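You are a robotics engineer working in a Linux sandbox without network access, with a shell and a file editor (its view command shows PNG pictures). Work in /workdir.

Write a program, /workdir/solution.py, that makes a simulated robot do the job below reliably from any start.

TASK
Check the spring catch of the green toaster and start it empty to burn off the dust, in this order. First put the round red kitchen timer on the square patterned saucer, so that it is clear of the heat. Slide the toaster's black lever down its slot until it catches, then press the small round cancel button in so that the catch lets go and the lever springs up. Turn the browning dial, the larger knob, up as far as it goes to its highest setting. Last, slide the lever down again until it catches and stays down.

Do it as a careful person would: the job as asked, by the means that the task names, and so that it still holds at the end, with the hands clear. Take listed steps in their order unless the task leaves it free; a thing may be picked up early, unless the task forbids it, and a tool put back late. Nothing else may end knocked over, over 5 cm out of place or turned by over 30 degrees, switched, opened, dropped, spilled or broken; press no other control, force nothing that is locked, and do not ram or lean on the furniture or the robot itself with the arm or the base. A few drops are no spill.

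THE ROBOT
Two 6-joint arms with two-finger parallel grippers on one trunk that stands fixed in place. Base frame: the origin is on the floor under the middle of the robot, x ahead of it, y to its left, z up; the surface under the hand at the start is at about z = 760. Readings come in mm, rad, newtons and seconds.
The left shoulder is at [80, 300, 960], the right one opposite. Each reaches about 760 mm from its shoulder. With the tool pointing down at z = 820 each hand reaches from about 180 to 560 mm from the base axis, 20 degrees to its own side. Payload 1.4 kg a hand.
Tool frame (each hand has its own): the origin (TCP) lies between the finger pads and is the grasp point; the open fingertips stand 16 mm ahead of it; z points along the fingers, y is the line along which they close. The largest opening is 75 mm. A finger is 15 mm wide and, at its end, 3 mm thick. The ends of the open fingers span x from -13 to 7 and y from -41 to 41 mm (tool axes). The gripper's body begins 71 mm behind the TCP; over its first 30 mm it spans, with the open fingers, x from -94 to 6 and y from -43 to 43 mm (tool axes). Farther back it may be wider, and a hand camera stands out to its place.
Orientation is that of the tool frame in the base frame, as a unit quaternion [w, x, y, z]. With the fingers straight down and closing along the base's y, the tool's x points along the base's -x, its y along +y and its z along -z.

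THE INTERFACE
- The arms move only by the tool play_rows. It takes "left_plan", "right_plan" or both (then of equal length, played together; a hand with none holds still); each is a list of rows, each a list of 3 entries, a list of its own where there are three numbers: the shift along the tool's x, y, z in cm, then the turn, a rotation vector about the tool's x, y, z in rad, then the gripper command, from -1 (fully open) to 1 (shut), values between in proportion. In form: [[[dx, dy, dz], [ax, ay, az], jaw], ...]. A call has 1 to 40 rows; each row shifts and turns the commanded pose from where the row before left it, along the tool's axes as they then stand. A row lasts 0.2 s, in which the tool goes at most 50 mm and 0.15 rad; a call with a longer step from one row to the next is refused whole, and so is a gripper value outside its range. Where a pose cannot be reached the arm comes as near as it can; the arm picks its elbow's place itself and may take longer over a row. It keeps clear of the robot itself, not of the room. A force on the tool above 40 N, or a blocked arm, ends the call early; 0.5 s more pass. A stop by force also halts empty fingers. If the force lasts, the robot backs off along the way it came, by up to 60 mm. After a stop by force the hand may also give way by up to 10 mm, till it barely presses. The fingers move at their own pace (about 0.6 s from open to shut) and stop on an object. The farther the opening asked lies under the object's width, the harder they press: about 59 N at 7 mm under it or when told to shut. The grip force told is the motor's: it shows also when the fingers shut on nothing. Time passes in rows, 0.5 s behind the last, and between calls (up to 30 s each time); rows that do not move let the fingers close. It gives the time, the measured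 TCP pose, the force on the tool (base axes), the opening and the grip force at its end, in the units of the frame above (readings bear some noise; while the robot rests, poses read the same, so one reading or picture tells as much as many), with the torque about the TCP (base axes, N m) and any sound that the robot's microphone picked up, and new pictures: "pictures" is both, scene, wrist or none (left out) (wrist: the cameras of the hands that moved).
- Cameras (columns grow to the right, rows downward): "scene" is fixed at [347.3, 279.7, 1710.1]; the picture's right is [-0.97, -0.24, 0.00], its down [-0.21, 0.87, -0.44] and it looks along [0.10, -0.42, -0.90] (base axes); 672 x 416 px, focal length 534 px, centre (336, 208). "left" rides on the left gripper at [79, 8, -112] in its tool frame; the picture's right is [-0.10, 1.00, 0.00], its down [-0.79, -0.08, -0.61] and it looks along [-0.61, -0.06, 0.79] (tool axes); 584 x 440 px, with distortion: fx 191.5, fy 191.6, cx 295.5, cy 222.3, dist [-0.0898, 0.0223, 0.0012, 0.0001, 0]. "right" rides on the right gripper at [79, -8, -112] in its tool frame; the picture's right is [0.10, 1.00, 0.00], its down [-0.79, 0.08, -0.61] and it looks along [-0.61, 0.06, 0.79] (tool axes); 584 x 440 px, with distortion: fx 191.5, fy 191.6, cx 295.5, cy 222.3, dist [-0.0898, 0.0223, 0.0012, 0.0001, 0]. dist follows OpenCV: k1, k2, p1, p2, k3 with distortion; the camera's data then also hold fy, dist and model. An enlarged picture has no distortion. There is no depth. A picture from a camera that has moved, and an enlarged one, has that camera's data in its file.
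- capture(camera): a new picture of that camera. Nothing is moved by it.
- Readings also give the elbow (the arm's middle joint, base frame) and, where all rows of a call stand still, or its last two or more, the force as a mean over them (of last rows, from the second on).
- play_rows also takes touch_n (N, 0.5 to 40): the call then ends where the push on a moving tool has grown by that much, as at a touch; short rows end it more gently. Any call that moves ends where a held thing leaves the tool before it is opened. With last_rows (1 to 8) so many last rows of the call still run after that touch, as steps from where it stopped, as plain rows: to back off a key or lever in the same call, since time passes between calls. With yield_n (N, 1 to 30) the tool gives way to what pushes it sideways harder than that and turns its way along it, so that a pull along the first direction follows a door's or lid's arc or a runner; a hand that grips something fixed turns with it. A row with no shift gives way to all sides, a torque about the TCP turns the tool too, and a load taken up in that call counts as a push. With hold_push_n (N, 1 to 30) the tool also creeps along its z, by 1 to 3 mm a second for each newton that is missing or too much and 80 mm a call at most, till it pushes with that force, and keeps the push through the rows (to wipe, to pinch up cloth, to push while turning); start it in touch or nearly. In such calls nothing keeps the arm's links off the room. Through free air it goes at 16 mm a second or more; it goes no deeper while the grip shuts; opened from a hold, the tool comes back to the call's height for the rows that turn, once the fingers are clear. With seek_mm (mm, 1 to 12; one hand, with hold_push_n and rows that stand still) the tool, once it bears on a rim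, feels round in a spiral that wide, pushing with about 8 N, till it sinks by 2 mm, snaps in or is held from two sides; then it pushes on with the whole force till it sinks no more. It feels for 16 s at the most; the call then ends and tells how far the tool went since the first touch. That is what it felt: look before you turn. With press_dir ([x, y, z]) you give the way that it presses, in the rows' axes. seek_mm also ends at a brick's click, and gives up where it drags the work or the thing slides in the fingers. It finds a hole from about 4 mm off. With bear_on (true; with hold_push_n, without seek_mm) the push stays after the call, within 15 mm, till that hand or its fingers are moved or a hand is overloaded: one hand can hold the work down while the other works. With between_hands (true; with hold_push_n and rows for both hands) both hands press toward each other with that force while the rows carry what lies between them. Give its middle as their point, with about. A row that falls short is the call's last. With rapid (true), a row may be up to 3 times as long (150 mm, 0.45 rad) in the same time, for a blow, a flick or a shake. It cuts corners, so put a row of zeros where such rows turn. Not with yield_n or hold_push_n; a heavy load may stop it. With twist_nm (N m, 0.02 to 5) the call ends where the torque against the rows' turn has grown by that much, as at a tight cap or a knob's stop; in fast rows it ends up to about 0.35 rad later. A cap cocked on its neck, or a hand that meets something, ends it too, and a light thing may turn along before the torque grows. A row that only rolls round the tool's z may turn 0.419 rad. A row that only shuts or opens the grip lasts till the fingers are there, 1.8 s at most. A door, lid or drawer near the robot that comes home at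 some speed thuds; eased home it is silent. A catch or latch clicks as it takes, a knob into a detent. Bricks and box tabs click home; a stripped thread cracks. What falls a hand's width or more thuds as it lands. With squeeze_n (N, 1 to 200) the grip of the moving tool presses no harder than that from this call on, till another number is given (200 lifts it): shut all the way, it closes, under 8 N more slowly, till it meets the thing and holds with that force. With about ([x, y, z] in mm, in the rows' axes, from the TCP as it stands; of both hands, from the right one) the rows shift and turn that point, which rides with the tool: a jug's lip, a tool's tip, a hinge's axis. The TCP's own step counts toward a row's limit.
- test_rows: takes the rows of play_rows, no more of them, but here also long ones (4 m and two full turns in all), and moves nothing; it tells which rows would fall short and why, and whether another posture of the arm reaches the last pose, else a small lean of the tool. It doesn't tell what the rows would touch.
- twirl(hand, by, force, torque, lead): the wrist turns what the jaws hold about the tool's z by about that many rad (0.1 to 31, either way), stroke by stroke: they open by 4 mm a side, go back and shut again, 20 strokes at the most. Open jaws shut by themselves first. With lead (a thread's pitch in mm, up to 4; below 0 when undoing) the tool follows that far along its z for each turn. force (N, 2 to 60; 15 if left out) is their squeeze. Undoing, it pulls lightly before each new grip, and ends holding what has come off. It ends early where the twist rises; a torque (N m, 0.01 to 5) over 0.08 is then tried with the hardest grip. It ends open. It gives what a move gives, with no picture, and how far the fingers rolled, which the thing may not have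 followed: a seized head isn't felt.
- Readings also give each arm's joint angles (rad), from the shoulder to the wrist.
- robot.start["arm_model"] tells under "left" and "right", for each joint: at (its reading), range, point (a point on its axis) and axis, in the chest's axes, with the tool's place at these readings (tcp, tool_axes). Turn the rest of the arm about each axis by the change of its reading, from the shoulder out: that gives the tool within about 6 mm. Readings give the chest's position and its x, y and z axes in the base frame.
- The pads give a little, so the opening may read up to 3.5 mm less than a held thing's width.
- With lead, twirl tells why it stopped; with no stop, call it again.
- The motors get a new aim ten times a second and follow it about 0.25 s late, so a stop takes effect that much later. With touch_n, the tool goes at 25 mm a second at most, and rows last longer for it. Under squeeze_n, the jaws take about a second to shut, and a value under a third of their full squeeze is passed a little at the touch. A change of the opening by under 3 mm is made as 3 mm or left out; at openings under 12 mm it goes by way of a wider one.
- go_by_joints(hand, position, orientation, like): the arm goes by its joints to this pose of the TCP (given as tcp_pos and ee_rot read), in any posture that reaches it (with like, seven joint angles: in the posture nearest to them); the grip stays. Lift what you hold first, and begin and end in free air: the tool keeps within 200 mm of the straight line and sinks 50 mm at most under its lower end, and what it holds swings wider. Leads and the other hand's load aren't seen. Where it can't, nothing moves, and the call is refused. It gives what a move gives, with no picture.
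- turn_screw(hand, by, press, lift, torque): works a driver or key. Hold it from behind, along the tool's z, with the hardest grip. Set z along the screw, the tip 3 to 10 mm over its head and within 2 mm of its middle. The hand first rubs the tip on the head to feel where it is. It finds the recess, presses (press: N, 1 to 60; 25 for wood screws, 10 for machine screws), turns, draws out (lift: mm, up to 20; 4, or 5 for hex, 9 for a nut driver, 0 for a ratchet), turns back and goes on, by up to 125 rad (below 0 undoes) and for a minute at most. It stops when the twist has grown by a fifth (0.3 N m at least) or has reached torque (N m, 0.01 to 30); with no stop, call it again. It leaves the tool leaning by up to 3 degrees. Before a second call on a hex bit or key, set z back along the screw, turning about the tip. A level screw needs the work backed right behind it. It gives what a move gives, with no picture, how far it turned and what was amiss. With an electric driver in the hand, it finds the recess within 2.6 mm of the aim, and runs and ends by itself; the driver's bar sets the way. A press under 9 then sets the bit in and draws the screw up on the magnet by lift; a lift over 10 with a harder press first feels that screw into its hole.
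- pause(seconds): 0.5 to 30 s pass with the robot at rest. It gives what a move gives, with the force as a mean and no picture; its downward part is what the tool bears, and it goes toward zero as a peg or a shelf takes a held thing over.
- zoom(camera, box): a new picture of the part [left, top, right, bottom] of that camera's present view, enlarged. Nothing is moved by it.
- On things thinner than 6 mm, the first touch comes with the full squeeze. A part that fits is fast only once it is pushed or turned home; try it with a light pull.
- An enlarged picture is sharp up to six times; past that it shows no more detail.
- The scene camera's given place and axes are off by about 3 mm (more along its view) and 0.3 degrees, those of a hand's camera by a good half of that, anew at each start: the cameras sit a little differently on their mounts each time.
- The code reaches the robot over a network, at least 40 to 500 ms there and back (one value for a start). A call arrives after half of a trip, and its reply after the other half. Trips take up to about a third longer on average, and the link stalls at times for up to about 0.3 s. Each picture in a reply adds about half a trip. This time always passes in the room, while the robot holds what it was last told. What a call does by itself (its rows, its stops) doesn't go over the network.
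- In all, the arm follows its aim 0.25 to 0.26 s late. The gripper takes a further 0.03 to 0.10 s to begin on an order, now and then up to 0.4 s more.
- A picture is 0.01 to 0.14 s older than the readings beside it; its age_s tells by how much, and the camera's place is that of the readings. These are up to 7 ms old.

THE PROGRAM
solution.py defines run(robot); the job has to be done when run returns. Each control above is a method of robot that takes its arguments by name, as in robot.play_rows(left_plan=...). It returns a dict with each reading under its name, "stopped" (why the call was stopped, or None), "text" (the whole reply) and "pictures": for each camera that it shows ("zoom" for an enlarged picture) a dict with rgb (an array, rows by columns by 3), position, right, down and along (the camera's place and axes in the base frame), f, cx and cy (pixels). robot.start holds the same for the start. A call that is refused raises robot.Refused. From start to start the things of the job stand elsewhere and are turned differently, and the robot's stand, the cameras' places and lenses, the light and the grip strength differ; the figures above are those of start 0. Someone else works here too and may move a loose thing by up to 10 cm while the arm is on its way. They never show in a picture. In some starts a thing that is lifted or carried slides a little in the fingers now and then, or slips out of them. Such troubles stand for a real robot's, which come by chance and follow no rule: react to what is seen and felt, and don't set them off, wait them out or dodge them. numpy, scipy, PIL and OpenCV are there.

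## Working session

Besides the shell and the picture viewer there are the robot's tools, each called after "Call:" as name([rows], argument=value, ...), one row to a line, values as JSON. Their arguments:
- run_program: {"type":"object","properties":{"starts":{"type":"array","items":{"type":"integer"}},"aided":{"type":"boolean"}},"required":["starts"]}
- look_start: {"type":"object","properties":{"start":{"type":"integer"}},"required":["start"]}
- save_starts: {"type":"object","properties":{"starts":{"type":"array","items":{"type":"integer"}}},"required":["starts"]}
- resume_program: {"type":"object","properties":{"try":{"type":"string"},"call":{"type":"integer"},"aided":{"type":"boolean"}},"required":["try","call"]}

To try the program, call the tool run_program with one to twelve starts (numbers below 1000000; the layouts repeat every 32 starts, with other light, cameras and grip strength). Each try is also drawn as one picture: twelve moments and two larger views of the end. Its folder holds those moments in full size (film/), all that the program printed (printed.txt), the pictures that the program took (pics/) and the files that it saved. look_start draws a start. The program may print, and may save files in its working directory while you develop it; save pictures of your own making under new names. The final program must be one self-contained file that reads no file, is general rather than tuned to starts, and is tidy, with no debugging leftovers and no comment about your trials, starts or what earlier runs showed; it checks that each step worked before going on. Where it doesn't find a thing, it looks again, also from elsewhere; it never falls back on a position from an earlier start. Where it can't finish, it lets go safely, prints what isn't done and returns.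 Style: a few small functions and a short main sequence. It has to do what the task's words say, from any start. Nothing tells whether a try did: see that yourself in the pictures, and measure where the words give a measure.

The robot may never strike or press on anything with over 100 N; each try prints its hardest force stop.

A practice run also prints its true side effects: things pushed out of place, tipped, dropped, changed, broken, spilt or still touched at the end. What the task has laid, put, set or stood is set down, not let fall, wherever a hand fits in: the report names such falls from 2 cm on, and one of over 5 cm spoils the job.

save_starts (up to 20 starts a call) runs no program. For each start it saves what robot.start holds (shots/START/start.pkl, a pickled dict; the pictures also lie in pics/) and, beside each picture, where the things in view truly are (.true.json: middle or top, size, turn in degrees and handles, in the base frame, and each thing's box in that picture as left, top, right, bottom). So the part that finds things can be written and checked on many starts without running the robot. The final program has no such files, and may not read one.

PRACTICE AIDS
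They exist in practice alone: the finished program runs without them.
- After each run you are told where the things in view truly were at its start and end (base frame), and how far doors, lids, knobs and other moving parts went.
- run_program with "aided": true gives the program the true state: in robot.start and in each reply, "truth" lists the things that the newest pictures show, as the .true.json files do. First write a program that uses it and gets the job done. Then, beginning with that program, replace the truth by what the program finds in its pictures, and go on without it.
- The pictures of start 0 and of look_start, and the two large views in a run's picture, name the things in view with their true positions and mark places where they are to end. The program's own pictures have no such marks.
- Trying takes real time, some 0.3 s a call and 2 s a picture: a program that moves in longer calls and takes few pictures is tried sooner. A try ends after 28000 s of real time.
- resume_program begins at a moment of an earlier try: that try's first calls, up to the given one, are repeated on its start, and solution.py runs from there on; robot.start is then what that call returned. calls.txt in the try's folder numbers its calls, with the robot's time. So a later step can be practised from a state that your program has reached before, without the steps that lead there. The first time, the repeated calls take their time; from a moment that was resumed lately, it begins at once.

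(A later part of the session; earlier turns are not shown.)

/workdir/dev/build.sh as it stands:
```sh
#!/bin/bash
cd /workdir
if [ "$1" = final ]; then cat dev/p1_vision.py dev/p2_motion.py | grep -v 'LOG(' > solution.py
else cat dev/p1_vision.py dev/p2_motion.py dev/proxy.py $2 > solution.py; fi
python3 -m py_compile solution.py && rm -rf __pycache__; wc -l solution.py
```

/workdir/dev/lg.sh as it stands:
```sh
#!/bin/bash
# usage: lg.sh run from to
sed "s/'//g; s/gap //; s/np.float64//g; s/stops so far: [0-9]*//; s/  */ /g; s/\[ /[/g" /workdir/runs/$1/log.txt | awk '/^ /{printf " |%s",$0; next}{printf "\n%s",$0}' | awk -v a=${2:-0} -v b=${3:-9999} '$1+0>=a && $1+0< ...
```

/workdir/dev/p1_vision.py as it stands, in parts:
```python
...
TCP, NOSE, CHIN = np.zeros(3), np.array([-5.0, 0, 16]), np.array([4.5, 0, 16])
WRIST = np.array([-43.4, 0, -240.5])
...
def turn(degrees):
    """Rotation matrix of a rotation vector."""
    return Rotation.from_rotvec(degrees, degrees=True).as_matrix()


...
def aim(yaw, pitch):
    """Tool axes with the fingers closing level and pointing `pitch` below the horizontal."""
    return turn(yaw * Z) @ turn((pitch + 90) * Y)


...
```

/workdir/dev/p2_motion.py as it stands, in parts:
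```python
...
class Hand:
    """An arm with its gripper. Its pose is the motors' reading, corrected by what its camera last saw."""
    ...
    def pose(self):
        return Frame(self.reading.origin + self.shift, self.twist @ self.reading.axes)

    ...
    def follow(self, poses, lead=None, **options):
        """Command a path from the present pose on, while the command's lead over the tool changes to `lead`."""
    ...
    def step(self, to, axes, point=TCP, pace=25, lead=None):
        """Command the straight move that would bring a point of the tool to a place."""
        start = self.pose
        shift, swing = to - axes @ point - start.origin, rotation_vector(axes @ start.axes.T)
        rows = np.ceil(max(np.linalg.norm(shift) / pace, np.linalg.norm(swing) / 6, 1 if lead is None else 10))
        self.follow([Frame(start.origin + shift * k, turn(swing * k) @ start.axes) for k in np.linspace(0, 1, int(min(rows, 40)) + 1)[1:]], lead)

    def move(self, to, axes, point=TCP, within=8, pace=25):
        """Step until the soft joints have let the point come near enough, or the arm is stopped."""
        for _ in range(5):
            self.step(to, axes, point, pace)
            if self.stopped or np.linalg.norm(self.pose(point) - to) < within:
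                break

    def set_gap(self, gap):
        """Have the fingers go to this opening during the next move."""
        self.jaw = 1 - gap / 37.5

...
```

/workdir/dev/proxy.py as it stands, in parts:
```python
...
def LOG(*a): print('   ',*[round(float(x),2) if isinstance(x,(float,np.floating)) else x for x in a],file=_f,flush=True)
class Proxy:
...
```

```bash
cd /workdir && dev/lg.sh 009_start11 30 75; echo; echo ======; dev/lg.sh 009_start0 36 100
```

```text
30 t30.2 l 2 [644.5 147.1 847.7] F [-4.8 0.5 0.9] 61.4 tim=[654.0, 154.0, 809.0] tilt=2  | lead [-29.4 7.6 3. -0.2 -2.4 0.3]
31 t32.6 l 9 [648.9 143.2 819.1] F [1.4 -0.1 0.8] 61.4 tim=[660.0, 151.0, 782.0] tilt=1  | lead [-35.8 9.6 -5.2 -0.1 -1.2 0.3] | foot [7. -1.9 -4.6]
32 t33.5 l 1 [651.2 142.4 821.8] F [-0.7 0.5 0.5] 75.0 tim=[660.0, 151.0, 781.0] tilt=0  | lead [-34.7 10.1 -5.1 0. -0.2 0.2] | foot [9.9 -2.8 -1.8]
33 t34.3 l 1 [651.1 142.4 821.8] F [0.5 0.4 1.1] 75.0  | lead [-34.6 10.1 -5.1 0. -0.2 0.2]
34 t35.9 l 5 [592.7 157.4 847.2] F [6.8 -1. -2.4] 75.0  | lead [-32.4 9.5 10.5 -0.1 -1.2 0.1]
35 t36.8 l 2 [594. 157.3 862.2] F [-0.6 0.3 -2.4] 75.0  | lead [-29.2 8.4 12.9 -0.2 -1.6 0. ]
36 t39.4 l 10 [404.7 301.6 866.3] F [0.1 -0.5 -1.4] 75.0  | lead [-29.5 5.9 29.2 -0.3 0.1 0. ]
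37 capture scene  | timer 0.87 [666. 154. 812.]
38 capture scene  | saucer 0.89 [656. 150. 776.]
39 capture scene  | toaster 0.94 [698. -80. 950.]
40 capture scene  | toaster 0.93 [698. -80. 950.]
41 t43.4 r 10 [425.3 -78.6 918.3] F [-1.6 -2.8 2. ] 75.0  | lead [1.8 -0.2 -3.1 0.3 0. 0.1]
42 zoom right  | sight [-7.3 0.9 0.7 3.2 -4.9 -1. ] {dial: 93, button: 100, slot: 100, plinth: 100, lever up: 90, lever down: 5} total [-7.3 0.9 0.7] [3.2 -4.9 -1. ]
43 t45.3 r 3 [492.2 -82. 892.5] F [-4.9 -1.8 1.2] 75.0  | lead [6. 0.5 5.9 0.1 0.7 -0.6]
44 zoom right  | sight [-0.1 1.9 2.4 -0.2 -0.6 -0. ] {dial: 89, button: 100, slot: 100, plinth: 100, lever up: 90, lever down: 0} total [-7.4 2.8 3.1] [3. -5.5 -0.9]
45 t46.6 r 3 [519.8 -77.8 939.6] F [-3.2 -1.9 -1.1] 0.0  | lead [-3.1 -5.9 12.5 -0.1 -0.4 0. ]
46 t47.4 r 1 [516.6 -80.7 953.3] F [3.8 4.2 0.7] 0.0  | lead [-5.4 -6.9 9.7 0.2 -0.2 0.3]
47 t48.6 r 3 [536.1 -88.5 944.8] F [-4.3 -2.4 -0.7] 0.0  | lead [-0.2 -2. 8.1 -0. -0.4 0.2]
48 t49.3 r 1 [543.7 -83.2 944.3] F [-7.4 -4.5 -0.6] 0.0  | lead [-1.7 -1.6 8.2 -0.1 -0.2 -0. ]
49 t50.5 r 3 [540.3 -82.5 934.7] F [1.9 1.3 1.4] 0.0  | lead [-2.3 -1.2 7. 0.1 0.1 -0.1] | chin [-18.4 0.3 165.9]
50 t51.7 r 3 [541.3 -81.4 930.6] F [-3. -3. 1.5] 0.0  | lead [-1.5 -1. 3.1 0.4 1.3 -0.5] | chin [-17.2 1.5 162. ]
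51 t52.8 r 3 [542.9 -80.7 930.1] F [-3.8 -2.2 1.5] 0.0  | lead [-0. -0.5 -1.3 0.9 3.4 -1.5] | chin [-15.5 2.3 161.7]
52 t54.0 r 3 [543.3 -80.8 929.9] F [1.3 1.2 5.7] 0.0  | lead [1.2 -0.3 -5.6 1.2 5.5 -2.6] | chin [-15.1 2.2 161.5]
53 t55.1 r 3 [543.2 -80.9 927. ] F [-0.7 -1.7 7. ] 0.0 lev=2.2  | lead [1.7 -2. -8.3 1.1 7.3 -3.6] | chin [-15.2 1.9 158.5]
54 t56.3 r 3 [541.4 -82.7 922.4] F [-3. -1.8 5. ] 0.0 lev=7.0  | lead [1.6 -2.5 -12.2 0.9 8.2 -4.1] | chin [-17.2 0.1 153.7]
55 t57.5 r 3 [542.3 -83. 918.1] F [-0.7 -1.7 6. ] 0.0 lev=11.3  | lead [2.1 -0.7 -14.9 1.2 9.7 -4.5] | chin [-16.2 -0.1 149.6]
56 t58.7 r 3 [540.8 -81.7 912.9] F [0.7 1.3 7.2] 0.0 lev=16.0  | lead [2.9 -0.7 -18. 1.4 10.8 -5. ] | chin [-17.8 1.2 144.3]
57 t59.9 r 3 [540.6 -81.1 906.1] F [0.7 -0.8 9.1] 0.0 lev=22.5  | lead [4. -1.1 -19.5 1.6 11.8 -5.4] | chin [-18. 1.8 137.5]
58 t61.2 r 3 [541.8 -81.7 901. ] F [-3.3 -1.5 8.2] 0.0 lev=26.9  | lead [4.5 -0.8 -21.9 1.8 13.1 -6.1] | chin [-16.7 1.2 132.4]
59 t62.4 r 3 [541.6 -80.8 895.7] F [-0.3 0.1 10.4] 0.0 lev=32.5  | lead [4.3 -1.4 -25.2 2.1 14.1 -6.4] | chin [-17. 2.1 127.1]
60 t63.5 r 3 [541.9 -81.8 888.9] F [-0.9 0.6 11.2] 0.0 lev=38.9  | lead [4.2 -1.8 -26.6 2.2 15.2 -6.8] | chin [-16.7 1.1 120.3]
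61 t64.7 r 3 [541.1 -81.6 883.5] F [-0.7 -0.7 11.1] 0.0 lev=43.7  | lead [4.4 -2.2 -29.9 2.3 16.1 -7.2] | chin [-17.5 1.3 114.8]
62 t66.4 r 3 [557.9 -67.9 915.8] F [-3.1 0.3 3.8] 0.0 lev=7.8 stopped in row 3 (right hand): the arm was blocked (hand on something outside); the commanded pose is now the measured one stopped in row 3 (right hand): the arm was bl
63 t68.9 r 10 [558. -69.3 926.5] F [-4.9 -1.6 3.1] 0.0 lev=-0.0  | lead [-6. 0.4 7.7 -0.1 -2.6 1.3] | chin [-1.3 13.4 157.1]
64 t69.9 r 2 [524.4 -73.7 931. ] F [5.2 2.9 0.6] 0.0  | lead [-14.3 0.4 10.5 -1. -4.9 2.2]
65 t70.9 r 2 [481.4 -93.1 894.5] F [4.2 3. -0.4] 75.0  | lead [-10.8 2.7 4.3 -2.6 -7.9 3.6]
66 t71.7 r 1 [493.4 -82.9 902.2] F [-2. -0.8 1.1] 75.0  | lead [-8.5 5.4 0.4 -2.1 -7.5 3. ]
67 zoom right  | sight [2.4 -0.8 1.4 -0.1 1.1 -0.9] {dial: 92, button: 100, slot: 100, plinth: 100, lever up: 90, lever down: 0} total [-5. 2. 4.5] [2.8 -4.4 -1.8]
68 t72.8 r 2 [515.7 -75.3 934.9] F [-2.1 -0.9 -0.7] 0.0  | lead [-16. 0.7 10.2 -1.6 -8.7 3.3]
69 t73.5 r 1 [516. -76.8 952.8] F [-1.1 -0.9 -2.1] 0.0  | lead [-18.4 -2. 8.5 -1. -7.9 3.3]
70 t74.7 r 3 [533.5 -87. 942. ] F [-6.8 -3.6 -2.3] 0.0  | lead [-11.8 0.4 9.8 -1.6 -7.6 3.3]
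71 t75.5 r 1 [541.3 -80.2 944. ] F [-3.6 -2.4 -1. ] 0.0  | lead [-12.2 -0.6 10. -1.5 -7.1 2.9]
72 t76.2 r 1 [540.7 -80.9 942.8] F [-4.3 -2.7 -0.6] 0.0  | lead [-13.1 -1.4 10.1 -1.4 -6.9 2.9]
73 t77.4 r 3 [535. -82.4 931.2] F [2.4 1.8 1.7] 0.0  | lead [-13.1 -1.2 8.1 -1.4 -7.4 3.3] | chin [-21.5 -0.5 163.7]
74 t78.6 r 3 [539.8 -81.6 930.1] F [1.7 1.3 3.1] 0.0  | lead [-11.3 0.9 3.5 -1. -5.5 2.3] | chin [-16.2 0.5 163.1]
75 t79.7 r 3 [539.4 -80.4 929.7] F [-0.6 0. 3.8] 0.0  | lead [-8.2 2. -0.3 -0.5 -3.2 1.3] | chin [-16.6 1.8 162.7]

======
36 zoom right  | sight [3.7 2. 4.5 0.5 1.3 0.5] {dial: 92, button: 100, slot: 100, plinth: 100, lever up: 90, lever down: 0} total [-10.8 4.2 -13. ] [-0.3 1.4 2. ]
37 t39.4 r 3 [502.8 -122.8 956.2] F [2.7 1.8 -1.4] 0.0  | lead [0.8 0. 4.4 0.1 -1.1 0.4]
38 t40.6 r 3 [530.6 -127.6 969.4] F [-7.9 -2. -1. ] 0.0  | lead [4.3 2.6 -1.6 -0.2 -0.1 -0.3]
39 t41.3 r 1 [532. -125. 960.6] F [-4.6 -2.1 -0.5] 0.0  | lead [3.9 3.2 -1.8 -0.3 0.1 -0.3]
40 t42.5 r 3 [531.8 -123.2 953.8] F [0.4 0.4 2.5] 0.0  | lead [1.9 4. -5.2 0.1 0.6 -0.5] | chin [-16.3 1.1 169. ]
41 t43.6 r 3 [532.4 -121.8 949.7] F [-0.1 0.2 2.9] 0.0  | lead [1.3 4.4 -8.6 0.7 1.9 -1. ] | chin [-15.6 2.6 165.1]
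42 t44.8 r 3 [534.1 -122.7 949. ] F [0.6 -0.9 4.2] 0.0  | lead [0.9 3.7 -12.9 0.7 4. -1.8] | chin [-13.7 1.6 164.5]
43 t46.0 r 3 [534.6 -122.6 948.5] F [0.8 0.2 4.3] 0.0  | lead [0.7 4.4 -16.4 1.1 6.3 -3. ] | chin [-13.2 1.8 164.1]
44 t47.1 r 3 [533.4 -121.6 947. ] F [0.9 -0.5 5.5] 0.0 lev=0.8  | lead [1.3 3.7 -19.4 1.4 8.4 -4.1] | chin [-14.4 2.8 162.5]
45 t48.3 r 3 [530.6 -123.2 940.2] F [-3. -2. 6.2] 0.0 lev=7.4  | lead [1.1 3.1 -21.5 1.4 9.2 -4.4] | chin [-17.5 1. 155.5]
46 t49.4 r 3 [532.5 -122.1 934.6] F [-1.2 -0.2 9.8] 0.0 lev=12.4  | lead [-0.5 1.7 -24.5 1.4 10.2 -4.9] | chin [-15.5 2.1 149.9]
47 t50.6 r 3 [532.8 -122.1 930. ] F [0.5 0.2 9.1] 0.0 lev=16.4  | lead [-0.7 1.8 -26.4 1.9 11.8 -5.5] | chin [-15.1 2.3 145.4]
48 t51.7 r 3 [532.2 -121.9 924.3] F [-0.4 -0.1 10.2] 0.0 lev=21.9  | lead [-1.3 0.6 -28.3 2. 13. -6.1] | chin [-15.8 2.4 139.6]
49 t52.9 r 3 [532.7 -122.3 918.7] F [1.8 1.2 9.8] 0.0 lev=27.1  | lead [-2.1 0.7 -30. 2.4 14.4 -6.8] | chin [-15.3 2. 134.1]
50 t54.0 r 3 [531.4 -122.6 913.2] F [-1.2 0.1 11.2] 0.0 lev=31.7  | lead [-3. -0.2 -33.5 2.5 15.2 -7.3] | chin [-16.7 1.6 128.5]
51 t55.2 r 3 [531.9 -122.6 906. ] F [0.1 0. 12.2] 0.0 lev=38.3  | lead [-4.1 -1. -35. 2.6 16.1 -7.7] | chin [-16.1 1.7 121.3]
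52 t56.4 r 3 [532.1 -123.2 899.7] F [-4.6 -1.6 12.2] 0.0 lev=44.0  | lead [-5.1 -1.3 -37. 2.7 17.2 -8.2] | chin [-15.9 1. 115. ]
53 t57.5 r 3 [531.7 -122.3 892.7] F [-1.1 0.1 13.5] 0.0 lev=50.5  | lead [-6.3 -2.9 -39.2 2.7 18. -8.6] | chin [-16.4 1.9 108. ]
54 t59.2 r 3 [531. -124.2 877.8] F [-0.3 -0.8 1.7] 0.0 lev=75.4 stopped in row 3 (right hand): the arm was blocked (hand on something outside); the commanded pose is now the measured one stopped in row 3 (right hand): the arm was 
55 t61.7 r 10 [525. -125.1 889.2] F [2.1 1.3 -3.3] 0.0  | lead [-1.2 0.6 5.4 0.2 -2.6 1.2] | chin [-23.8 -1. 103.8]
56 t62.7 r 2 [492.8 -125.1 908.7] F [3.4 0.9 0. ] 0.0  | lead [-4.5 1.7 0.6 0.4 -2.6 1. ]
57 t64.0 r 1 [481. -126.7 907.9] F [0.2 -0.8 -2.8] 75.0  | lead [-2.3 2. 5. -0.1 -2.8 1. ]
58 zoom right  | sight [1.3 -2.5 -3.5 -0.1 -0.9 0.2] {dial: 89, button: 100, slot: 81, plinth: 100, lever up: 0, lever down: 91} total [-9.5 1.7 -16.5] [-0.4 0.6 2.2]
59 t65.7 r 5 [510.7 -85.4 846.3] F [-4.7 -5.1 1.7] 0.0  | lead [0.6 4.4 -2.1 1.2 -1.5 0.2]
60 t66.4 r 1 [510.8 -88.1 839. ] F [-3.1 -4. 2.1] 0.0  | lead [0.8 2.7 -2.3 1.2 -1.2 0.5]
61 zoom right  | sight [7.8 -1.2 2.6 -0.9 0.3 -0.7] {dial: 95, button: 100, slot: 83, plinth: 100, lever up: 0, lever down: 81} total [-1.7 0.5 -13.9] [-1.3 0.9 1.5]
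62 t67.8 r 3 [513.3 -85.7 816.7] F [-4.4 -4.6 2.5] 0.0  | lead [0.8 -1.1 -4.2 0.9 -0.9 0.4]
63 t68.6 r 1 [513.4 -87.2 814.4] F [-0.1 0.4 2.5] 0.0  | lead [0.1 -3.9 -4.6 0.6 -0.8 0.4]
64 t69.6 r 2 [517.1 -92.7 808. ] F [-3. -0.7 1.5] 0.0  | lead [2.6 -1.1 -1.2 0.6 -1.4 0.7]
65 t70.6 r 2 [522.8 -88.6 814.3] F [-3.2 -2.2 -0.5] 0.0  | lead [1.9 -0.1 -1.8 0.8 -1.1 0.3]
66 t71.4 r 1 [522.4 -88.2 814. ] F [-1.7 0.3 1.9] 0.0  | lead [1.4 0.3 -2.3 1. -0.9 0.1]
67 t72.2 r 1 [521.7 -89. 812.8] F [-1.6 -1.9 1.5] 0.0  | lead [0.5 0.6 -2.8 1.1 -1.1 0.4]
68 t72.9 r 1 [522.4 -89.6 812. ] F [-3.3 -3. 2.3] 0.0  | lead [2.6 0.5 -1.7 1. -1.2 0.6] | nose [-12. -0.7 -3.2]
69 t73.7 r 1 [525. -88.6 813.8] F [-4. -1.3 2.2] 0.0  | lead [3.2 -0.1 -2.5 0.9 -1.1 0.5] | nose [-9.4 0.3 -1.4]
70 t74.4 r 1 [527.7 -90.1 812.6] F [-4.6 -2. 2.1] 0.0  | lead [3.6 0.2 -1.1 0.6 -1.1 0.4] | nose [-6.7 -1.3 -2.6]
71 t75.2 r 1 [530. -89.2 812.3] F [-3.6 -1.9 2.3] 0.0 btn=0.1  | lead [3.7 -0.2 -1. 0.7 -1.3 0.6] | nose [-4.4 -0.3 -3. ]
72 t75.9 r 1 [530.7 -88.9 810.7] F [-5.1 -2. 1.6] 0.0 lev=-0.0 btn=0.7 heard: pop  | lead [4.1 -1.3 -0.9 0.8 -2. 1.4] | nose [-3.7 0. -4.7]
73 t76.7 r 1 [531.3 -89.3 809.6] F [-5.8 -2.2 1.9] 0.0 btn=1.2 heard: click  | lead [4.9 -2. 0.2 0.9 -2.5 2. ] | nose [-3.1 -0.4 -5.8]
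74 t79.3 r 10 [485.4 -88.2 802.3] F [3.5 2.2 -2.7] 0.0 btn=-0.0  | lead [-0.9 0.3 4.3 1.2 -1.7 1.5]
75 t80.8 r 5 [476.5 -123. 914.6] F [-0.5 -0.9 -2.5] 74.9  | lead [-3.5 -3.1 3. -0.3 -1.9 1.1]
76 zoom right  | sight [-6.5 4.1 1.7 1. 1.2 0.5] {dial: 94, button: 100, slot: 100, plinth: 100, lever up: 92, lever down: 0} total [-8.2 4.5 -12.2] [-0.3 2.1 2.1]
77 t82.3 r 4 [496.5 -157.6 834.8] F [0.5 1.8 2.4] 39.9  | lead [-2.6 1. -3.5 0. -1.4 0.5]
78 t83.1 r 1 [493.7 -157.1 824. ] F [-1.3 -0.5 3.6] 39.9  | lead [-1. 3.6 -2.2 -0. -1.6 0. ]
79 zoom right  | sight [1.3 0.1 -0.8 -0.1 -0.9 -0.8] {dial: 94, button: 100, slot: 0, plinth: 100, lever up: 0, lever down: 0} total [-6.9 4.6 -13.1] [-0.3 1.2 1.3]
80 t84.4 r 3 [520.1 -152.3 812.3] F [-4.1 -0.7 2.1] 39.9  | lead [1.8 -0.1 -1.5 -0.2 -1.1 -0. ]
81 t85.1 r 1 [521.5 -155.1 811.9] F [-3.6 0.3 1.5] 39.9  | lead [1.6 0.4 -1.8 -0.2 -1.1 -0.1]
82 zoom right  | sight [-0.6 1.9 0.7 0.2 0. -0.7] {dial: 97, button: 100, slot: 0, plinth: 100, lever up: 0, lever down: 0} total [-7.4 6.5 -12.4] [-0.1 1.2 0.6] | mark 97.0 2.28 0
83 t86.6 r 4 [538. -156.1 811.7] F [-4.8 0.6 3.9] 39.9  | lead [-0.1 -0.2 -3.4 -0.3 -1.4 -0.3]
84 t88.6 r 1 [537.3 -155.8 809.9] F [-2.3 -0.2 1.2] 23.2 dial=99.9  | lead [-0.3 1.2 -2.1 0.1 -1.8 -0. ] | nose [-2.8 2.2 -4.1]
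85 t91.2 r 10 [536.3 -157.2 809.3] F [-3.1 0.4 3.2] 23.2 dial=138.4  | lead [1. 0.2 -4.6 -0.8 -1.7 0.8]
86 t92.1 r 1 [536. -157.9 807.7] F [-2.3 1.2 3. ] 40.3  | lead [1.3 0.7 -3.3 -1. -1.6 0.2]
87 t93.1 r 2 [522.3 -159.3 801. ] F [2.3 0.2 -2.2] 40.3  | lead [-0.3 0.6 1.1 -2. -2.1 -0.3]
88 t94.0 r 2 [522.6 -158.7 809.1] F [2.2 0.8 -3.6] 40.3  | lead [-0.3 0.1 2.1 -2. -1.9 -0.3]
89 t96.0 r 7 [520.2 -152.8 809.6] F [-0.9 -1.2 -2.8] 40.3  | lead [-0.4 2.8 3.6 -0.6 -2.6 -0.5]
90 t96.8 r 1 [521.9 -156.3 811.2] F [0.5 -0.6 -3.1] 40.3  | lead [0.2 3.2 4.3 -0.2 -2.5 -0.3]
91 zoom right  | sight [0.1 -2.1 -0.8 0.2 0.4 -0.4] {dial: 95, button: 100, slot: 0, plinth: 100, lever up: 0, lever down: 0} total [-7.3 4.4 -13.2] [0.1 1.6 0.2] | mark 137.5 1.72 0
92 t98.3 r 4 [539.5 -153. 823.4] F [-3.1 -0.7 2.3] 40.3  | lead [0.7 1.9 -3. 0.2 -1.3 -0.5]
93 t99.4 r 3 [536.4 -154.4 810. ] F [-3. -1.3 2.4] 40.3  | lead [0.7 1.3 -2. 0. -1.5 -0.3]
94 t100.2 r 1 [537.2 -154. 810.5] F [-4.8 -1.1 1.2] 40.3  | lead [0.1 0. -1.4 -0.1 -1.7 0. ]
95 t100.9 r 1 [537.3 -155. 810.9] F [0. 0.9 0.6] 40.3  | lead [-0.4 0. -0.7 -0.2 -1.7 0.2]
96 t102.9 r 1 [537.5 -155.8 810.8] F [0.4 0.1 -0.8] 23.4  | lead [-1. 0.3 -1.3 -0.3 -1.9 0.1] | nose [-2.5 -0.1 -3.9]
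97 t105.4 r 10 [535.9 -157.5 809.7] F [-0.7 1.8 0.9] 23.2 dial=176.9 heard: click  | lead [1.3 -0.5 -4.3 -1.3 -1.6 0.5]
98 t106.4 r 1 [536.6 -158.9 810. ] F [-2.3 -0.2 2.6] 40.2  | lead [0.9 1.2 -3.5 -1.2 -1.5 -0. ]
99 t107.3 r 2 [523.1 -157.7 804.8] F [2.2 -1.2 -0.1] 40.2  | lead [-1.8 3.1 -0.3 -1.7 -2. -0.3]
100 t108.1 r 1 [521.2 -157.4 807.2] F [2.2 -0.6 -3.5] 40.2  | lead [-0.6 2.4 1.3 -2.2 -1.8 -0.3]
```

```bash
cd /workdir && for r in 009_start0 009_start11; do dev/lg.sh $r 0 999 600 | grep -B2 'stopped in' | sed 's/stopped in row \([0-9]*\) (right hand): the arm was blocked (hand on something outside); the commanded pose is now the measured one/BLOCK\1/g' | cut -c1-200; done; grep -i -m3 -A12 'blocked' runs/009_start11/calls.txt | head -20; head -c 600 runs/009_start11/calls.txt
```

```text
52 t56.4 r 3 [532.1 -123.2 899.7] F [-4.6 -1.6 12.2] 0.0 lev=44.0  | lead [-5.1 -1.3 -37. 2.7 17.2 -8.2] | chin [-15.9 1. 115. ]
53 t57.5 r 3 [531.7 -122.3 892.7] F [-1.1 0.1 13.5] 0.0 lev=50.5  | lead [-6.3 -2.9 -39.2 2.7 18. -8.6] | chin [-16.4 1.9 108. ]
54 t59.2 r 3 [531. -124.2 877.8] F [-0.3 -0.8 1.7] 0.0 lev=75.4 BLOCK3 BLOCK3 | lead [-0. -0. -0. 0. 0. -0.] | chin [-17.1 -0.1 93.1]
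--
156 t172.4 r 3 [530.8 -120.6 901.7] F [-0.6 -1. 12.4] 0.0 lev=42.0  | lead [-5.1 -2.8 -35.4 3.2 16. -7.7] | chin [-15.9 2.3 116.3]
157 t173.6 r 3 [531.3 -120.7 896.4] F [-3.4 -1.6 13.8] 0.0 lev=46.7  | lead [-5.6 -3.3 -37.2 3.5 17.4 -8.3] | chin [-15.4 2.2 111. ]
158 t175.3 r 3 [546.5 -110.2 930.7] F [-3.7 -0.9 5. ] 0.0 lev=13.0 T=[693.0, -129.0, 855.0] BLOCK3 BLOCK3 | lead [-0. -0. -0. 0. 0. -0.] | chin [1.2 13.2 146.9]
--
179 t198.8 r 3 [531.3 -121.6 902.1] F [-2.6 0.1 11.9] 0.0 lev=41.2  | lead [-5.1 -1. -22.9 1.7 10.3 -5.3] | chin [-16.4 1.7 116.6]
180 t200.0 r 3 [531.6 -120.1 896.3] F [-3.6 -2. 12.7] 0.0 lev=46.6  | lead [-4.9 -2.2 -24.2 2. 11.7 -5.9] | chin [-16. 3.2 110.9]
181 t201.6 r 3 [547.2 -110. 935.3] F [-6.2 0.3 5.7] 0.0 lev=7.7 BLOCK3 BLOCK3 | lead [-0. -0. -0. 0. 0. -0.] | chin [1.1 14. 151.6]
--
202 t226.1 r 3 [531.5 -120.6 902.8] F [-1.1 0.3 13.3] 0.0 lev=40.7  | lead [-5.2 -0.5 -20. 1.3 9.9 -5.3] | chin [-15.7 1.1 117.4]
203 t227.3 r 3 [531. -120.4 897. ] F [-0.5 1.1 12.5] 0.0 lev=46.1  | lead [-5.2 -0.4 -21.6 1.4 11.2 -5.9] | chin [-16.2 1.3 111.5]
204 t228.9 r 3 [548.2 -110.1 937.5] F [-3.6 -1. 5.6] 0.0 lev=5.7 T=[694.0, -129.0, 855.0] BLOCK3 BLOCK3 | lead [-0. -0. -0. 0. 0. -0.] | chin [2.5 12.1 153.9]
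60 t63.5 r 3 [541.9 -81.8 888.9] F [-0.9 0.6 11.2] 0.0 lev=38.9  | lead [4.2 -1.8 -26.6 2.2 15.2 -6.8] | chin [-16.7 1.1 120.3]
61 t64.7 r 3 [541.1 -81.6 883.5] F [-0.7 -0.7 11.1] 0.0 lev=43.7  | lead [4.4 -2.2 -29.9 2.3 16.1 -7.2] | chin [-17.5 1.3 114.8]
62 t66.4 r 3 [557.9 -67.9 915.8] F [-3.1 0.3 3.8] 0.0 lev=7.8 BLOCK3 BLOCK3 | lead [0. -0. -0. 0. 0. -0.] | chin [0.7 15.5 148.8]
--
82 t87.8 r 3 [539.2 -81.6 899.4] F [1.7 2.5 9.7] 0.0 lev=28.6  | lead [-0.1 4.7 -21. 0.3 6.1 -3.1] | chin [-17. 0.4 132.2]
83 t89.0 r 3 [539.4 -79.9 894.8] F [0.3 0.1 12.1] 0.0 lev=32.5  | lead [0.7 4.4 -23.5 0.5 7.5 -3.8] | chin [-16.7 2.2 127.7]
84 t90.7 r 3 [554.1 -71.1 923.7] F [-1.1 -0.2 4.1] 0.0 lev=1.9 T=[693.0, -80.0, 855.0] BLOCK3 BLOCK3 | lead [0. 0. -0. 0. 0. -0.] | chin [-0.8 11.4 157.9]
--
104 t112.3 r 3 [539.2 -80.3 900.6] F [-1. -1.5 9.4] 0.0 lev=27.2  | lead [3.3 4.5 -21.4 0.9 6.7 -2.7] | chin [-16.8 1.3 133.8]
105 t113.4 r 3 [539.2 -80.4 895. ] F [0.5 -0.4 11. ] 0.0 lev=32.1  | lead [4. 4.4 -23.2 1. 8. -3.6] | chin [-16.8 1.2 128.2]
106 t115.1 r 3 [555.4 -70.6 924.6] F [-0.9 -0.6 3.8] 0.0 lev=0.4 BLOCK3 BLOCK3 | lead [0. 0. -0. 0. 0. -0.] | chin [0.6 11.4 159.2]
1 0.1 s zoom
2 0.1 s zoom
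3 0.2 s capture
4 0.4 s capture
5 4.3 s play_rows
6 4.4 s zoom
7 5.8 s play_rows
8 6.5 s play_rows
9 6.6 s zoom
10 7.8 s play_rows
11 8.7 s play_rows
12 9.6 s play_rows
13 10.4 s play_rows
14 11.6 s play_rows
15 12.7 s play_rows
16 13.5 s play_rows
17 14.4 s play_rows
18 15.4 s play_rows
19 16.6 s play_rows
20 18.3 s play_rows
21 19.5 s play_rows
22 19.6 s capture
23 22.3 s play_rows
24 23.3 s play_rows
25 25.2 s play_rows
26 26.2 s play_rows
27 26.9 s play_rows
28 27.0 s zoom
29 29.2 s play_rows
30 30.2 s play_rows
31 32.6 s play_rows
32 33.5 s play_rows
33 34.3 s pl
```

```bash
cd /workdir && cat > dev/e1.py <<'EOF'

def run(robot):
    robot=Proxy(robot); h=Hand(robot,'right'); h.set_gap(0)
    P=np.array([500.,-290,760])
    for pitch in (40,60,88):
        A=aim(0,pitch); LOG('=== pitch',pitch)
        h.move(P+50*Z,A,CHIN); h.lead*=0
        for _ in range(22):
            z=h.pose(CHIN)[2]
            h.step(P*[1,1,0]+[-3,0,z-12],A,CHIN,pace=5)
            LOG('lag',h.pose(WRIST)+h.lead[:3]-h.pose.axes@turn(h.lead[3:])@WRIST-h.pose.origin)
            if h.stopped: break
        h.move(P+50*Z,A,CHIN)
    A=aim(0,40); h.move(P+25*Z,A,CHIN)
    for f in (10,20,28):
        LOG('=== hold',f)
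        h.follow([h.pose]*20,hold_push_n=f,press_dir=(-A.T@Z).tolist(),bear_on=True)
    h.move(P+50*Z,A,CHIN)
EOF
dev/build.sh dev dev/e1.py
```

```text
577 solution.py
```

Call:
run_program(starts=[0])

```text
start 0: the program ran to its end; ended at 68 s after 50 calls; force stops 2, the hardest at 41 N; side effects: none; picture: runs/010_start0/film.png
truly, at the start (base frame, mm): kitchen timer middle [593.0, -130.0, 967.0], turned 91.0 degrees; square patterned saucer middle [533.0, 71.0, 768.0], turned -129.0 degrees; toaster lever middle [661.0, -130.0, 886.0], slid to -0.0 (shut 0.0, open 76.0); toaster cancel button middle [555.0, -100.0, 798.0], slid to -0.0 (shut 0.0, open 2.0); toaster browning dial middle [552.0, -160.0, 798.0], turned to 100.0 degrees (shut 0.0, open 250.0); red napkin middle [470.0, 300.0, 760.0], its own corners [[580.0, 190.0, 760.0], [580.0, 410.0, 760.0], [360.0, 410.0, 760.0], [360.0, 190.0, 760.0]], 100% lying open; dial middle [592.0, -131.0, 997.0], turned to 0.0 degrees (shut 0.0, open 355.0); green napkin middle [471.0, -601.0, 762.0], its own corners [[524.0, -655.0, 760.0], [525.0, -654.0, 761.0], [524.0, -653.0, 761.0], [521.0, -655.0, 762.0]], 26% lying open; toaster middle [692.0, -130.0, 855.0], turned -90.0 degrees; pot of thyme middle [770.0, 290.0, 896.0], turned 77.0 degrees; water jug middle [708.0, -573.0, 840.0], turned -70.0 degrees
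truly, at the end (base frame, mm): kitchen timer middle [593.0, -130.0, 967.0], turned 91.0 degrees; square patterned saucer middle [533.0, 71.0, 768.0], turned -129.0 degrees; toaster lever middle [661.0, -130.0, 886.0], slid to -0.0 (shut 0.0, open 76.0); toaster cancel button middle [555.0, -100.0, 798.0], slid to -0.0 (shut 0.0, open 2.0); toaster browning dial middle [552.0, -160.0, 798.0], turned to 100.0 degrees (shut 0.0, open 250.0); red napkin middle [470.0, 300.0, 760.0], its own corners [[580.0, 190.0, 760.0], [580.0, 410.0, 760.0], [360.0, 410.0, 760.0], [360.0, 190.0, 760.0]], 100% lying open; toaster middle [692.0, -130.0, 855.0], turned -90.0 degrees; dial middle [592.0, -131.0, 997.0], turned to 0.0 degrees (shut 0.0, open 355.0); green napkin middle [471.0, -601.0, 762.0], its own corners [[524.0, -655.0, 760.0], [525.0, -654.0, 761.0], [524.0, -653.0, 761.0], [521.0, -655.0, 762.0]], 26% lying open; water jug middle [708.0, -573.0, 840.0], turned -70.0 degrees; pot of thyme middle [770.0, 290.0, 896.0], turned 77.0 degrees; bread roll middle [890.0, -285.0, 788.0]; earthenware plate middle [890.0, -330.0, 770.0], turned 149.0 degrees; bread roll middle [890.0, -370.0, 788.0]
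truly, parts that move: toaster lever slides from 0 (shut) to 76 (open) mm: -0 at the start, -0 to -0 on the way, -0 at the end; toaster cancel button slides from 0 (shut) to 2 (open) mm: -0 at the start, -0 to -0 on the way, -0 at the end; toaster browning dial turns from 0 (shut) to 250 (open) degrees: 100 at the start, 100 to 100 on the way, 100 at the end; dial turns from 0 (shut) to 355 (open) degrees: 0 at the start, 0 to 0 on the way, 0 at the end
```

```bash
cd /workdir && dev/lg.sh 010_start0 0 999 700 | sed 's/stopped in row \([0-9]*\) (right hand): the arm was blocked (hand on something outside); the commanded pose is now the measured one/BLOCK\1/g' | cut -c1-330
```

```text
 | === pitch 40
1 t2.4 r 9 [493.2 -291.7 828.6] F [0.7 0.5 2.6] 0.0  | lead [-1.2 2.6 -3.7 0.2 0.4 -0.1]
2 t3.5 r 3 [487.4 -289.1 816.3] F [0.4 -0.6 1.3] 0.0  | lead [-0.4 -0.3 -0.2 0.2 -0.2 0.1] | lag [0.2 -0.9 0.4]
3 t4.7 r 3 [487.6 -288.7 804.3] F [1.3 -0.5 1.9] 0.0  | lead [-1.1 -1. -0.8 0.3 -0.4 0.1] | lag [0.3 -2.2 0.3]
4 t5.8 r 3 [486.4 -289.6 791.9] F [-0.5 -0.8 3.9] 0.0  | lead [0.7 -1.5 0. 0.3 -0.2 0. ] | lag [1.5 -2.6 0.7]
5 t7.1 r 3 [488.5 -289.6 784.1] F [-8.2 0. 7. ] 0.0  | lead [2. -2.4 -2.3 0.2 0.4 0.1] | lag [0.6 -3. -3.5]
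6 t8.2 r 3 [492. -290.5 783.1] F [-10.6 -0.8 13.9] 0.0  | lead [3.5 -1.6 -8.2 0.2 2.2 -0.1] | lag [-3.7 -2.5 -14.3]
7 t9.4 r 3 [493.5 -289.2 782.3] F [-14.2 -1.4 18.4] 0.0  | lead [3.9 -2.4 -13.7 0.2 4.2 -0.1] | lag [-9.8 -3.3 -25. ]
8 t10.5 r 3 [495. -290.2 781.2] F [-18.3 0.3 24.7] 0.0  | lead [4. -2.3 -17.8 0.2 6.5 -0.2] | lag [-17.5 -3.1 -35.1]
9 t11.7 r 3 [495.1 -289.1 780.3] F [-21.7 -1. 29.4] 0.0  | lead [2.8 -2.4 -23. 0.3 8.4 -0.4] | lag [-25.7 -4.1 -44.9]
10 t13.0 r 3 [497.1 -287.2 784.4] F [-2.6 -0.9 3.8] 0.0 , the hardest at 41 N stopped in row 3 (right hand): the force on the tool passed its limit at 41 N (the readings are from after the stop); the commanded pose is now the measured one stopped in row 3 (right hand): the force on the tool passed its limit at 41 N (the readings
11 t14.0 r 2 [483.7 -290. 809.1] F [0.2 0.2 -3.1] 0.0 , the hardest at 41 N  | lead [-1.3 -0.1 8.1 -0. -2.5 -0.1]
12 t14.7 r 1 [489.8 -290.2 821.7] F [0.8 0. -2.3] 0.0 , the hardest at 41 N  | lead [-1.6 -0.4 9.2 -0.2 -2.8 -0.1] | === pitch 60
13 t16.1 r 4 [502.5 -290.2 832.7] F [-3.2 -0.1 0.8] 0.0 , the hardest at 41 N  | lead [-1.9 -1.2 4.9 -0.4 -1.2 0. ]
14 t16.8 r 1 [499.2 -289.7 829.4] F [-3.7 0.1 1.8] 0.0 , the hardest at 41 N  | lead [-1.8 -2.4 2.9 -0.6 -0.4 0.2]
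15 t18.0 r 3 [492. -290.2 816.9] F [-1.6 0.9 2.5] 0.0 , the hardest at 41 N  | lead [-1.4 0.2 -0.2 0. -0.6 -0. ] | lag [0.9 0.2 0.6]
16 t19.2 r 3 [493.4 -289.3 806.5] F [3.1 -0.9 0.7] 0.0 , the hardest at 41 N  | lead [-1.8 0. -1.9 0.1 -0.5 0.1] | lag [0.4 -0.5 -1.1]
17 t20.4 r 3 [492.4 -290. 794.4] F [0.4 -0.1 2. ] 0.0 , the hardest at 41 N  | lead [-1.2 0.5 -1.7 0.2 -0.5 -0.1] | lag [0.9 -0.5 -1. ]
18 t21.6 r 3 [492.2 -290.1 782.3] F [-0.9 0.1 3. ] 0.0 , the hardest at 41 N  | lead [-0.5 1. -1.6 0.3 -0.5 -0.2] | lag [1.6 -0.4 -0.8]
19 t22.7 r 3 [492.1 -290. 781. ] F [-8.1 0.1 10.4] 0.0 , the hardest at 41 N  | lead [-0. 1.5 -12.4 0.4 -0.6 -0.3] | lag [2.4 -0.4 -11.5]
20 t23.9 r 3 [492.3 -290. 779.6] F [-9.8 0.7 19. ] 0.0 , the hardest at 41 N  | lead [0.2 1.4 -23.2 0.4 -0.7 -0.5] | lag [3. -0.4 -22.1]
21 t25.0 r 3 [492.2 -289.4 778.3] F [-15.1 -0.7 26.1] 0.0 , the hardest at 41 N  | lead [0.5 0.8 -34. 0.3 -0.8 -0.6] | lag [3.7 -1. -32.8]
22 t26.2 r 3 [490.7 -290.5 774. ] F [-18.1 0. 32.6] 0.0 , the hardest at 41 N  | lead [-0. 0.7 -42.7 0.2 -1.5 -0.8] | lag [5.9 -0.5 -40.5]
23 t27.1 r 3 [488.5 -289.1 781.5] F [1.6 -0.1 6.7] 0.0 , the hardest at 41 N stopped in row 2 (right hand): the force on the tool passed its limit at 40 N (the readings are from after the stop); the commanded pose is now the measured one stopped in row 2 (right hand): the force on the tool passed its limit at 40 N (the readings 
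24 t28.1 r 2 [492.5 -289.8 810.2] F [-0.2 -0.2 -2.5] 0.0 , the hardest at 41 N  | lead [1.6 -0.2 15.3 -0. -0.5 -0.1]
25 t28.8 r 1 [496.7 -290.7 826.4] F [-4.5 1.1 -1.6] 0.0 , the hardest at 41 N  | lead [1.8 0.4 15.4 -0.1 -0.2 -0.3] | === pitch 88
26 t30.4 r 5 [508.8 -290.1 837.1] F [-11. 0.2 -1. ] 0.0 , the hardest at 41 N  | lead [3.1 0.3 3.6 -0.1 1.3 -0.1]
27 t31.1 r 1 [506.4 -289.5 828.3] F [2.9 0.4 1.9] 0.0 , the hardest at 41 N  | lead [2.3 -0.8 1.2 -0.2 1.7 0.1]
28 t32.3 r 3 [498. -289.9 811.9] F [3.7 -0.4 0.5] 0.0 , the hardest at 41 N  | lead [-0.7 -0.2 4.9 0. -0.9 0.1] | lag [2.9 -0.1 4.4]
29 t33.5 r 3 [501.6 -289.8 804. ] F [-1.4 0.2 1.4] 0.0 , the hardest at 41 N  | lead [0.4 -0.3 0.6 -0. -0.4 0. ] | lag [2.3 -0.3 0.4]
30 t34.6 r 3 [501.9 -289.7 793.8] F [-0.9 0. 1.3] 0.0 , the hardest at 41 N  | lead [1.1 -0.1 -1.4 0.1 -0. -0. ] | lag [1.3 -0.6 -1.5]
31 t35.8 r 3 [501.7 -289.1 781. ] F [0.6 -0.1 1.7] 0.0 , the hardest at 41 N  | lead [2.1 -1. -0.9 0.1 0.4 -0. ] | lag [0.6 -1.5 -0.7]
32 t36.9 r 3 [499.5 -290.2 775. ] F [-1. 0.6 4.8] 0.0 , the hardest at 41 N  | lead [1.4 -0.8 -6.6 0.1 -0.1 -0. ] | lag [2. -1.3 -6.7]
33 t38.1 r 3 [499.6 -290.4 773.9] F [-3.2 0.6 8.1] 0.0 , the hardest at 41 N  | lead [0.6 -0.4 -17.1 0.1 -0.7 -0. ] | lag [3.3 -0.9 -17.6]
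34 t39.2 r 3 [499.9 -290.2 773.4] F [0.7 -0.1 13.1] 0.0 , the hardest at 41 N  | lead [-0.5 -0.2 -28.3 0.1 -1.2 -0. ] | lag [4.4 -0.7 -29. ]
35 t40.4 r 3 [500. -290. 772.1] F [-3.8 0. 17.5] 0.0 , the hardest at 41 N  | lead [-0.8 -0.2 -38.8 0.1 -1.4 -0. ] | lag [5.3 -0.7 -39.6]
36 t41.6 r 3 [500.1 -290.2 771.2] F [0.2 0.3 20.7] 0.0 , the hardest at 41 N  | lead [-0.2 -0. -49.8 0.1 -1.5 -0. ] | lag [6.2 -0.5 -50.7]
37 t42.7 r 3 [499.9 -290.2 770.3] F [-7.4 -0.1 25.1] 0.0 , the hardest at 41 N  | lead [-0.3 0.7 -60.8 0.2 -1.8 -0.1] | lag [7.2 -0.3 -61.8]
38 t43.9 r 3 [500.2 -289.5 769.5] F [-7.3 -0.3 29.3] 0.0 , the hardest at 41 N  | lead [-1.7 0.2 -71.6 0.2 -2.3 -0.1] | lag [8. -0.8 -72.9]
39 t45.0 r 3 [500.4 -290.2 767.9] F [-4.3 0.2 33.6] 0.0 , the hardest at 41 N  | lead [-4.8 1. -81.4 0.3 -3.1 -0.2] | lag [8.5 -0.6 -83.2]
40 t46.2 r 3 [498.6 -289.6 763.5] F [-4.3 0.8 34.8] 0.0 , the hardest at 41 N  | lead [-8. 1.1 -88.1 0.5 -4.5 -0.2] | lag [10.9 -1. -90.5]
41 t47.4 r 3 [491.5 -289.6 774.8] F [-3.1 0.1 4.7] 0.0 , the hardest at 41 N BLOCK3 BLOCK3 | lead [-0. 0. -0. 0. -0. -0.] | lag [0. 0. 0.]
42 t48.6 r 3 [505.1 -290.1 804.4] F [-1.5 -0.7 -2.3] 0.0 , the hardest at 41 N  | lead [-0.9 0.7 21.7 0.1 0.1 -0.1]
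43 t49.3 r 1 [504.4 -290.8 828.2] F [3.6 -0.1 -2.9] 0.0 , the hardest at 41 N  | lead [-0.1 2. 19.5 0.2 0.4 -0.2]
44 t51.5 r 8 [496.7 -290.3 803.4] F [3.4 -0.2 -0.7] 0.0 , the hardest at 41 N  | lead [-4.3 0.6 16.4 -0.1 0.9 0.1] | === hold 10
45 t56.0 r 20 [507.1 -290.3 783.1] F [-7.8 -0.4 11.9] 0.0 , the hardest at 41 N  | lead [-2. 0.8 48.3 -0.1 5. -0.2] | === hold 20
46 t60.6 r 20 [517.3 -290. 781.5] F [-14.6 -0.7 21.9] 0.0 , the hardest at 41 N  | lead [-2.2 0.9 60.3 -0. 8.4 -0.3] | === hold 28
47 t65.1 r 20 [517.4 -290.3 780.6] F [-19.4 -1.3 29.9] 0.0 , the hardest at 41 N  | lead [-2.6 1.2 60.9 -0. 8.3 -0.3]
48 t66.3 r 3 [475.6 -290.3 784.9] F [4.7 -0.1 -1.5] 0.0 , the hardest at 41 N  | lead [-4.4 0.2 86.9 -0.3 3.3 -0. ]
49 t67.3 r 2 [478.1 -289.3 814.6] F [-0.6 -0.3 -1.9] 0.0 , the hardest at 41 N  | lead [-1.3 0.2 88.5 -0.1 0.5 0.1]
50 t68.0 r 1 [487.5 -289.7 821.9] F [-2.9 -1.1 -1.3] 0.0 , the hardest at 41 N  | lead [0.3 0.2 89.1 -0. 0. 0.3]
```

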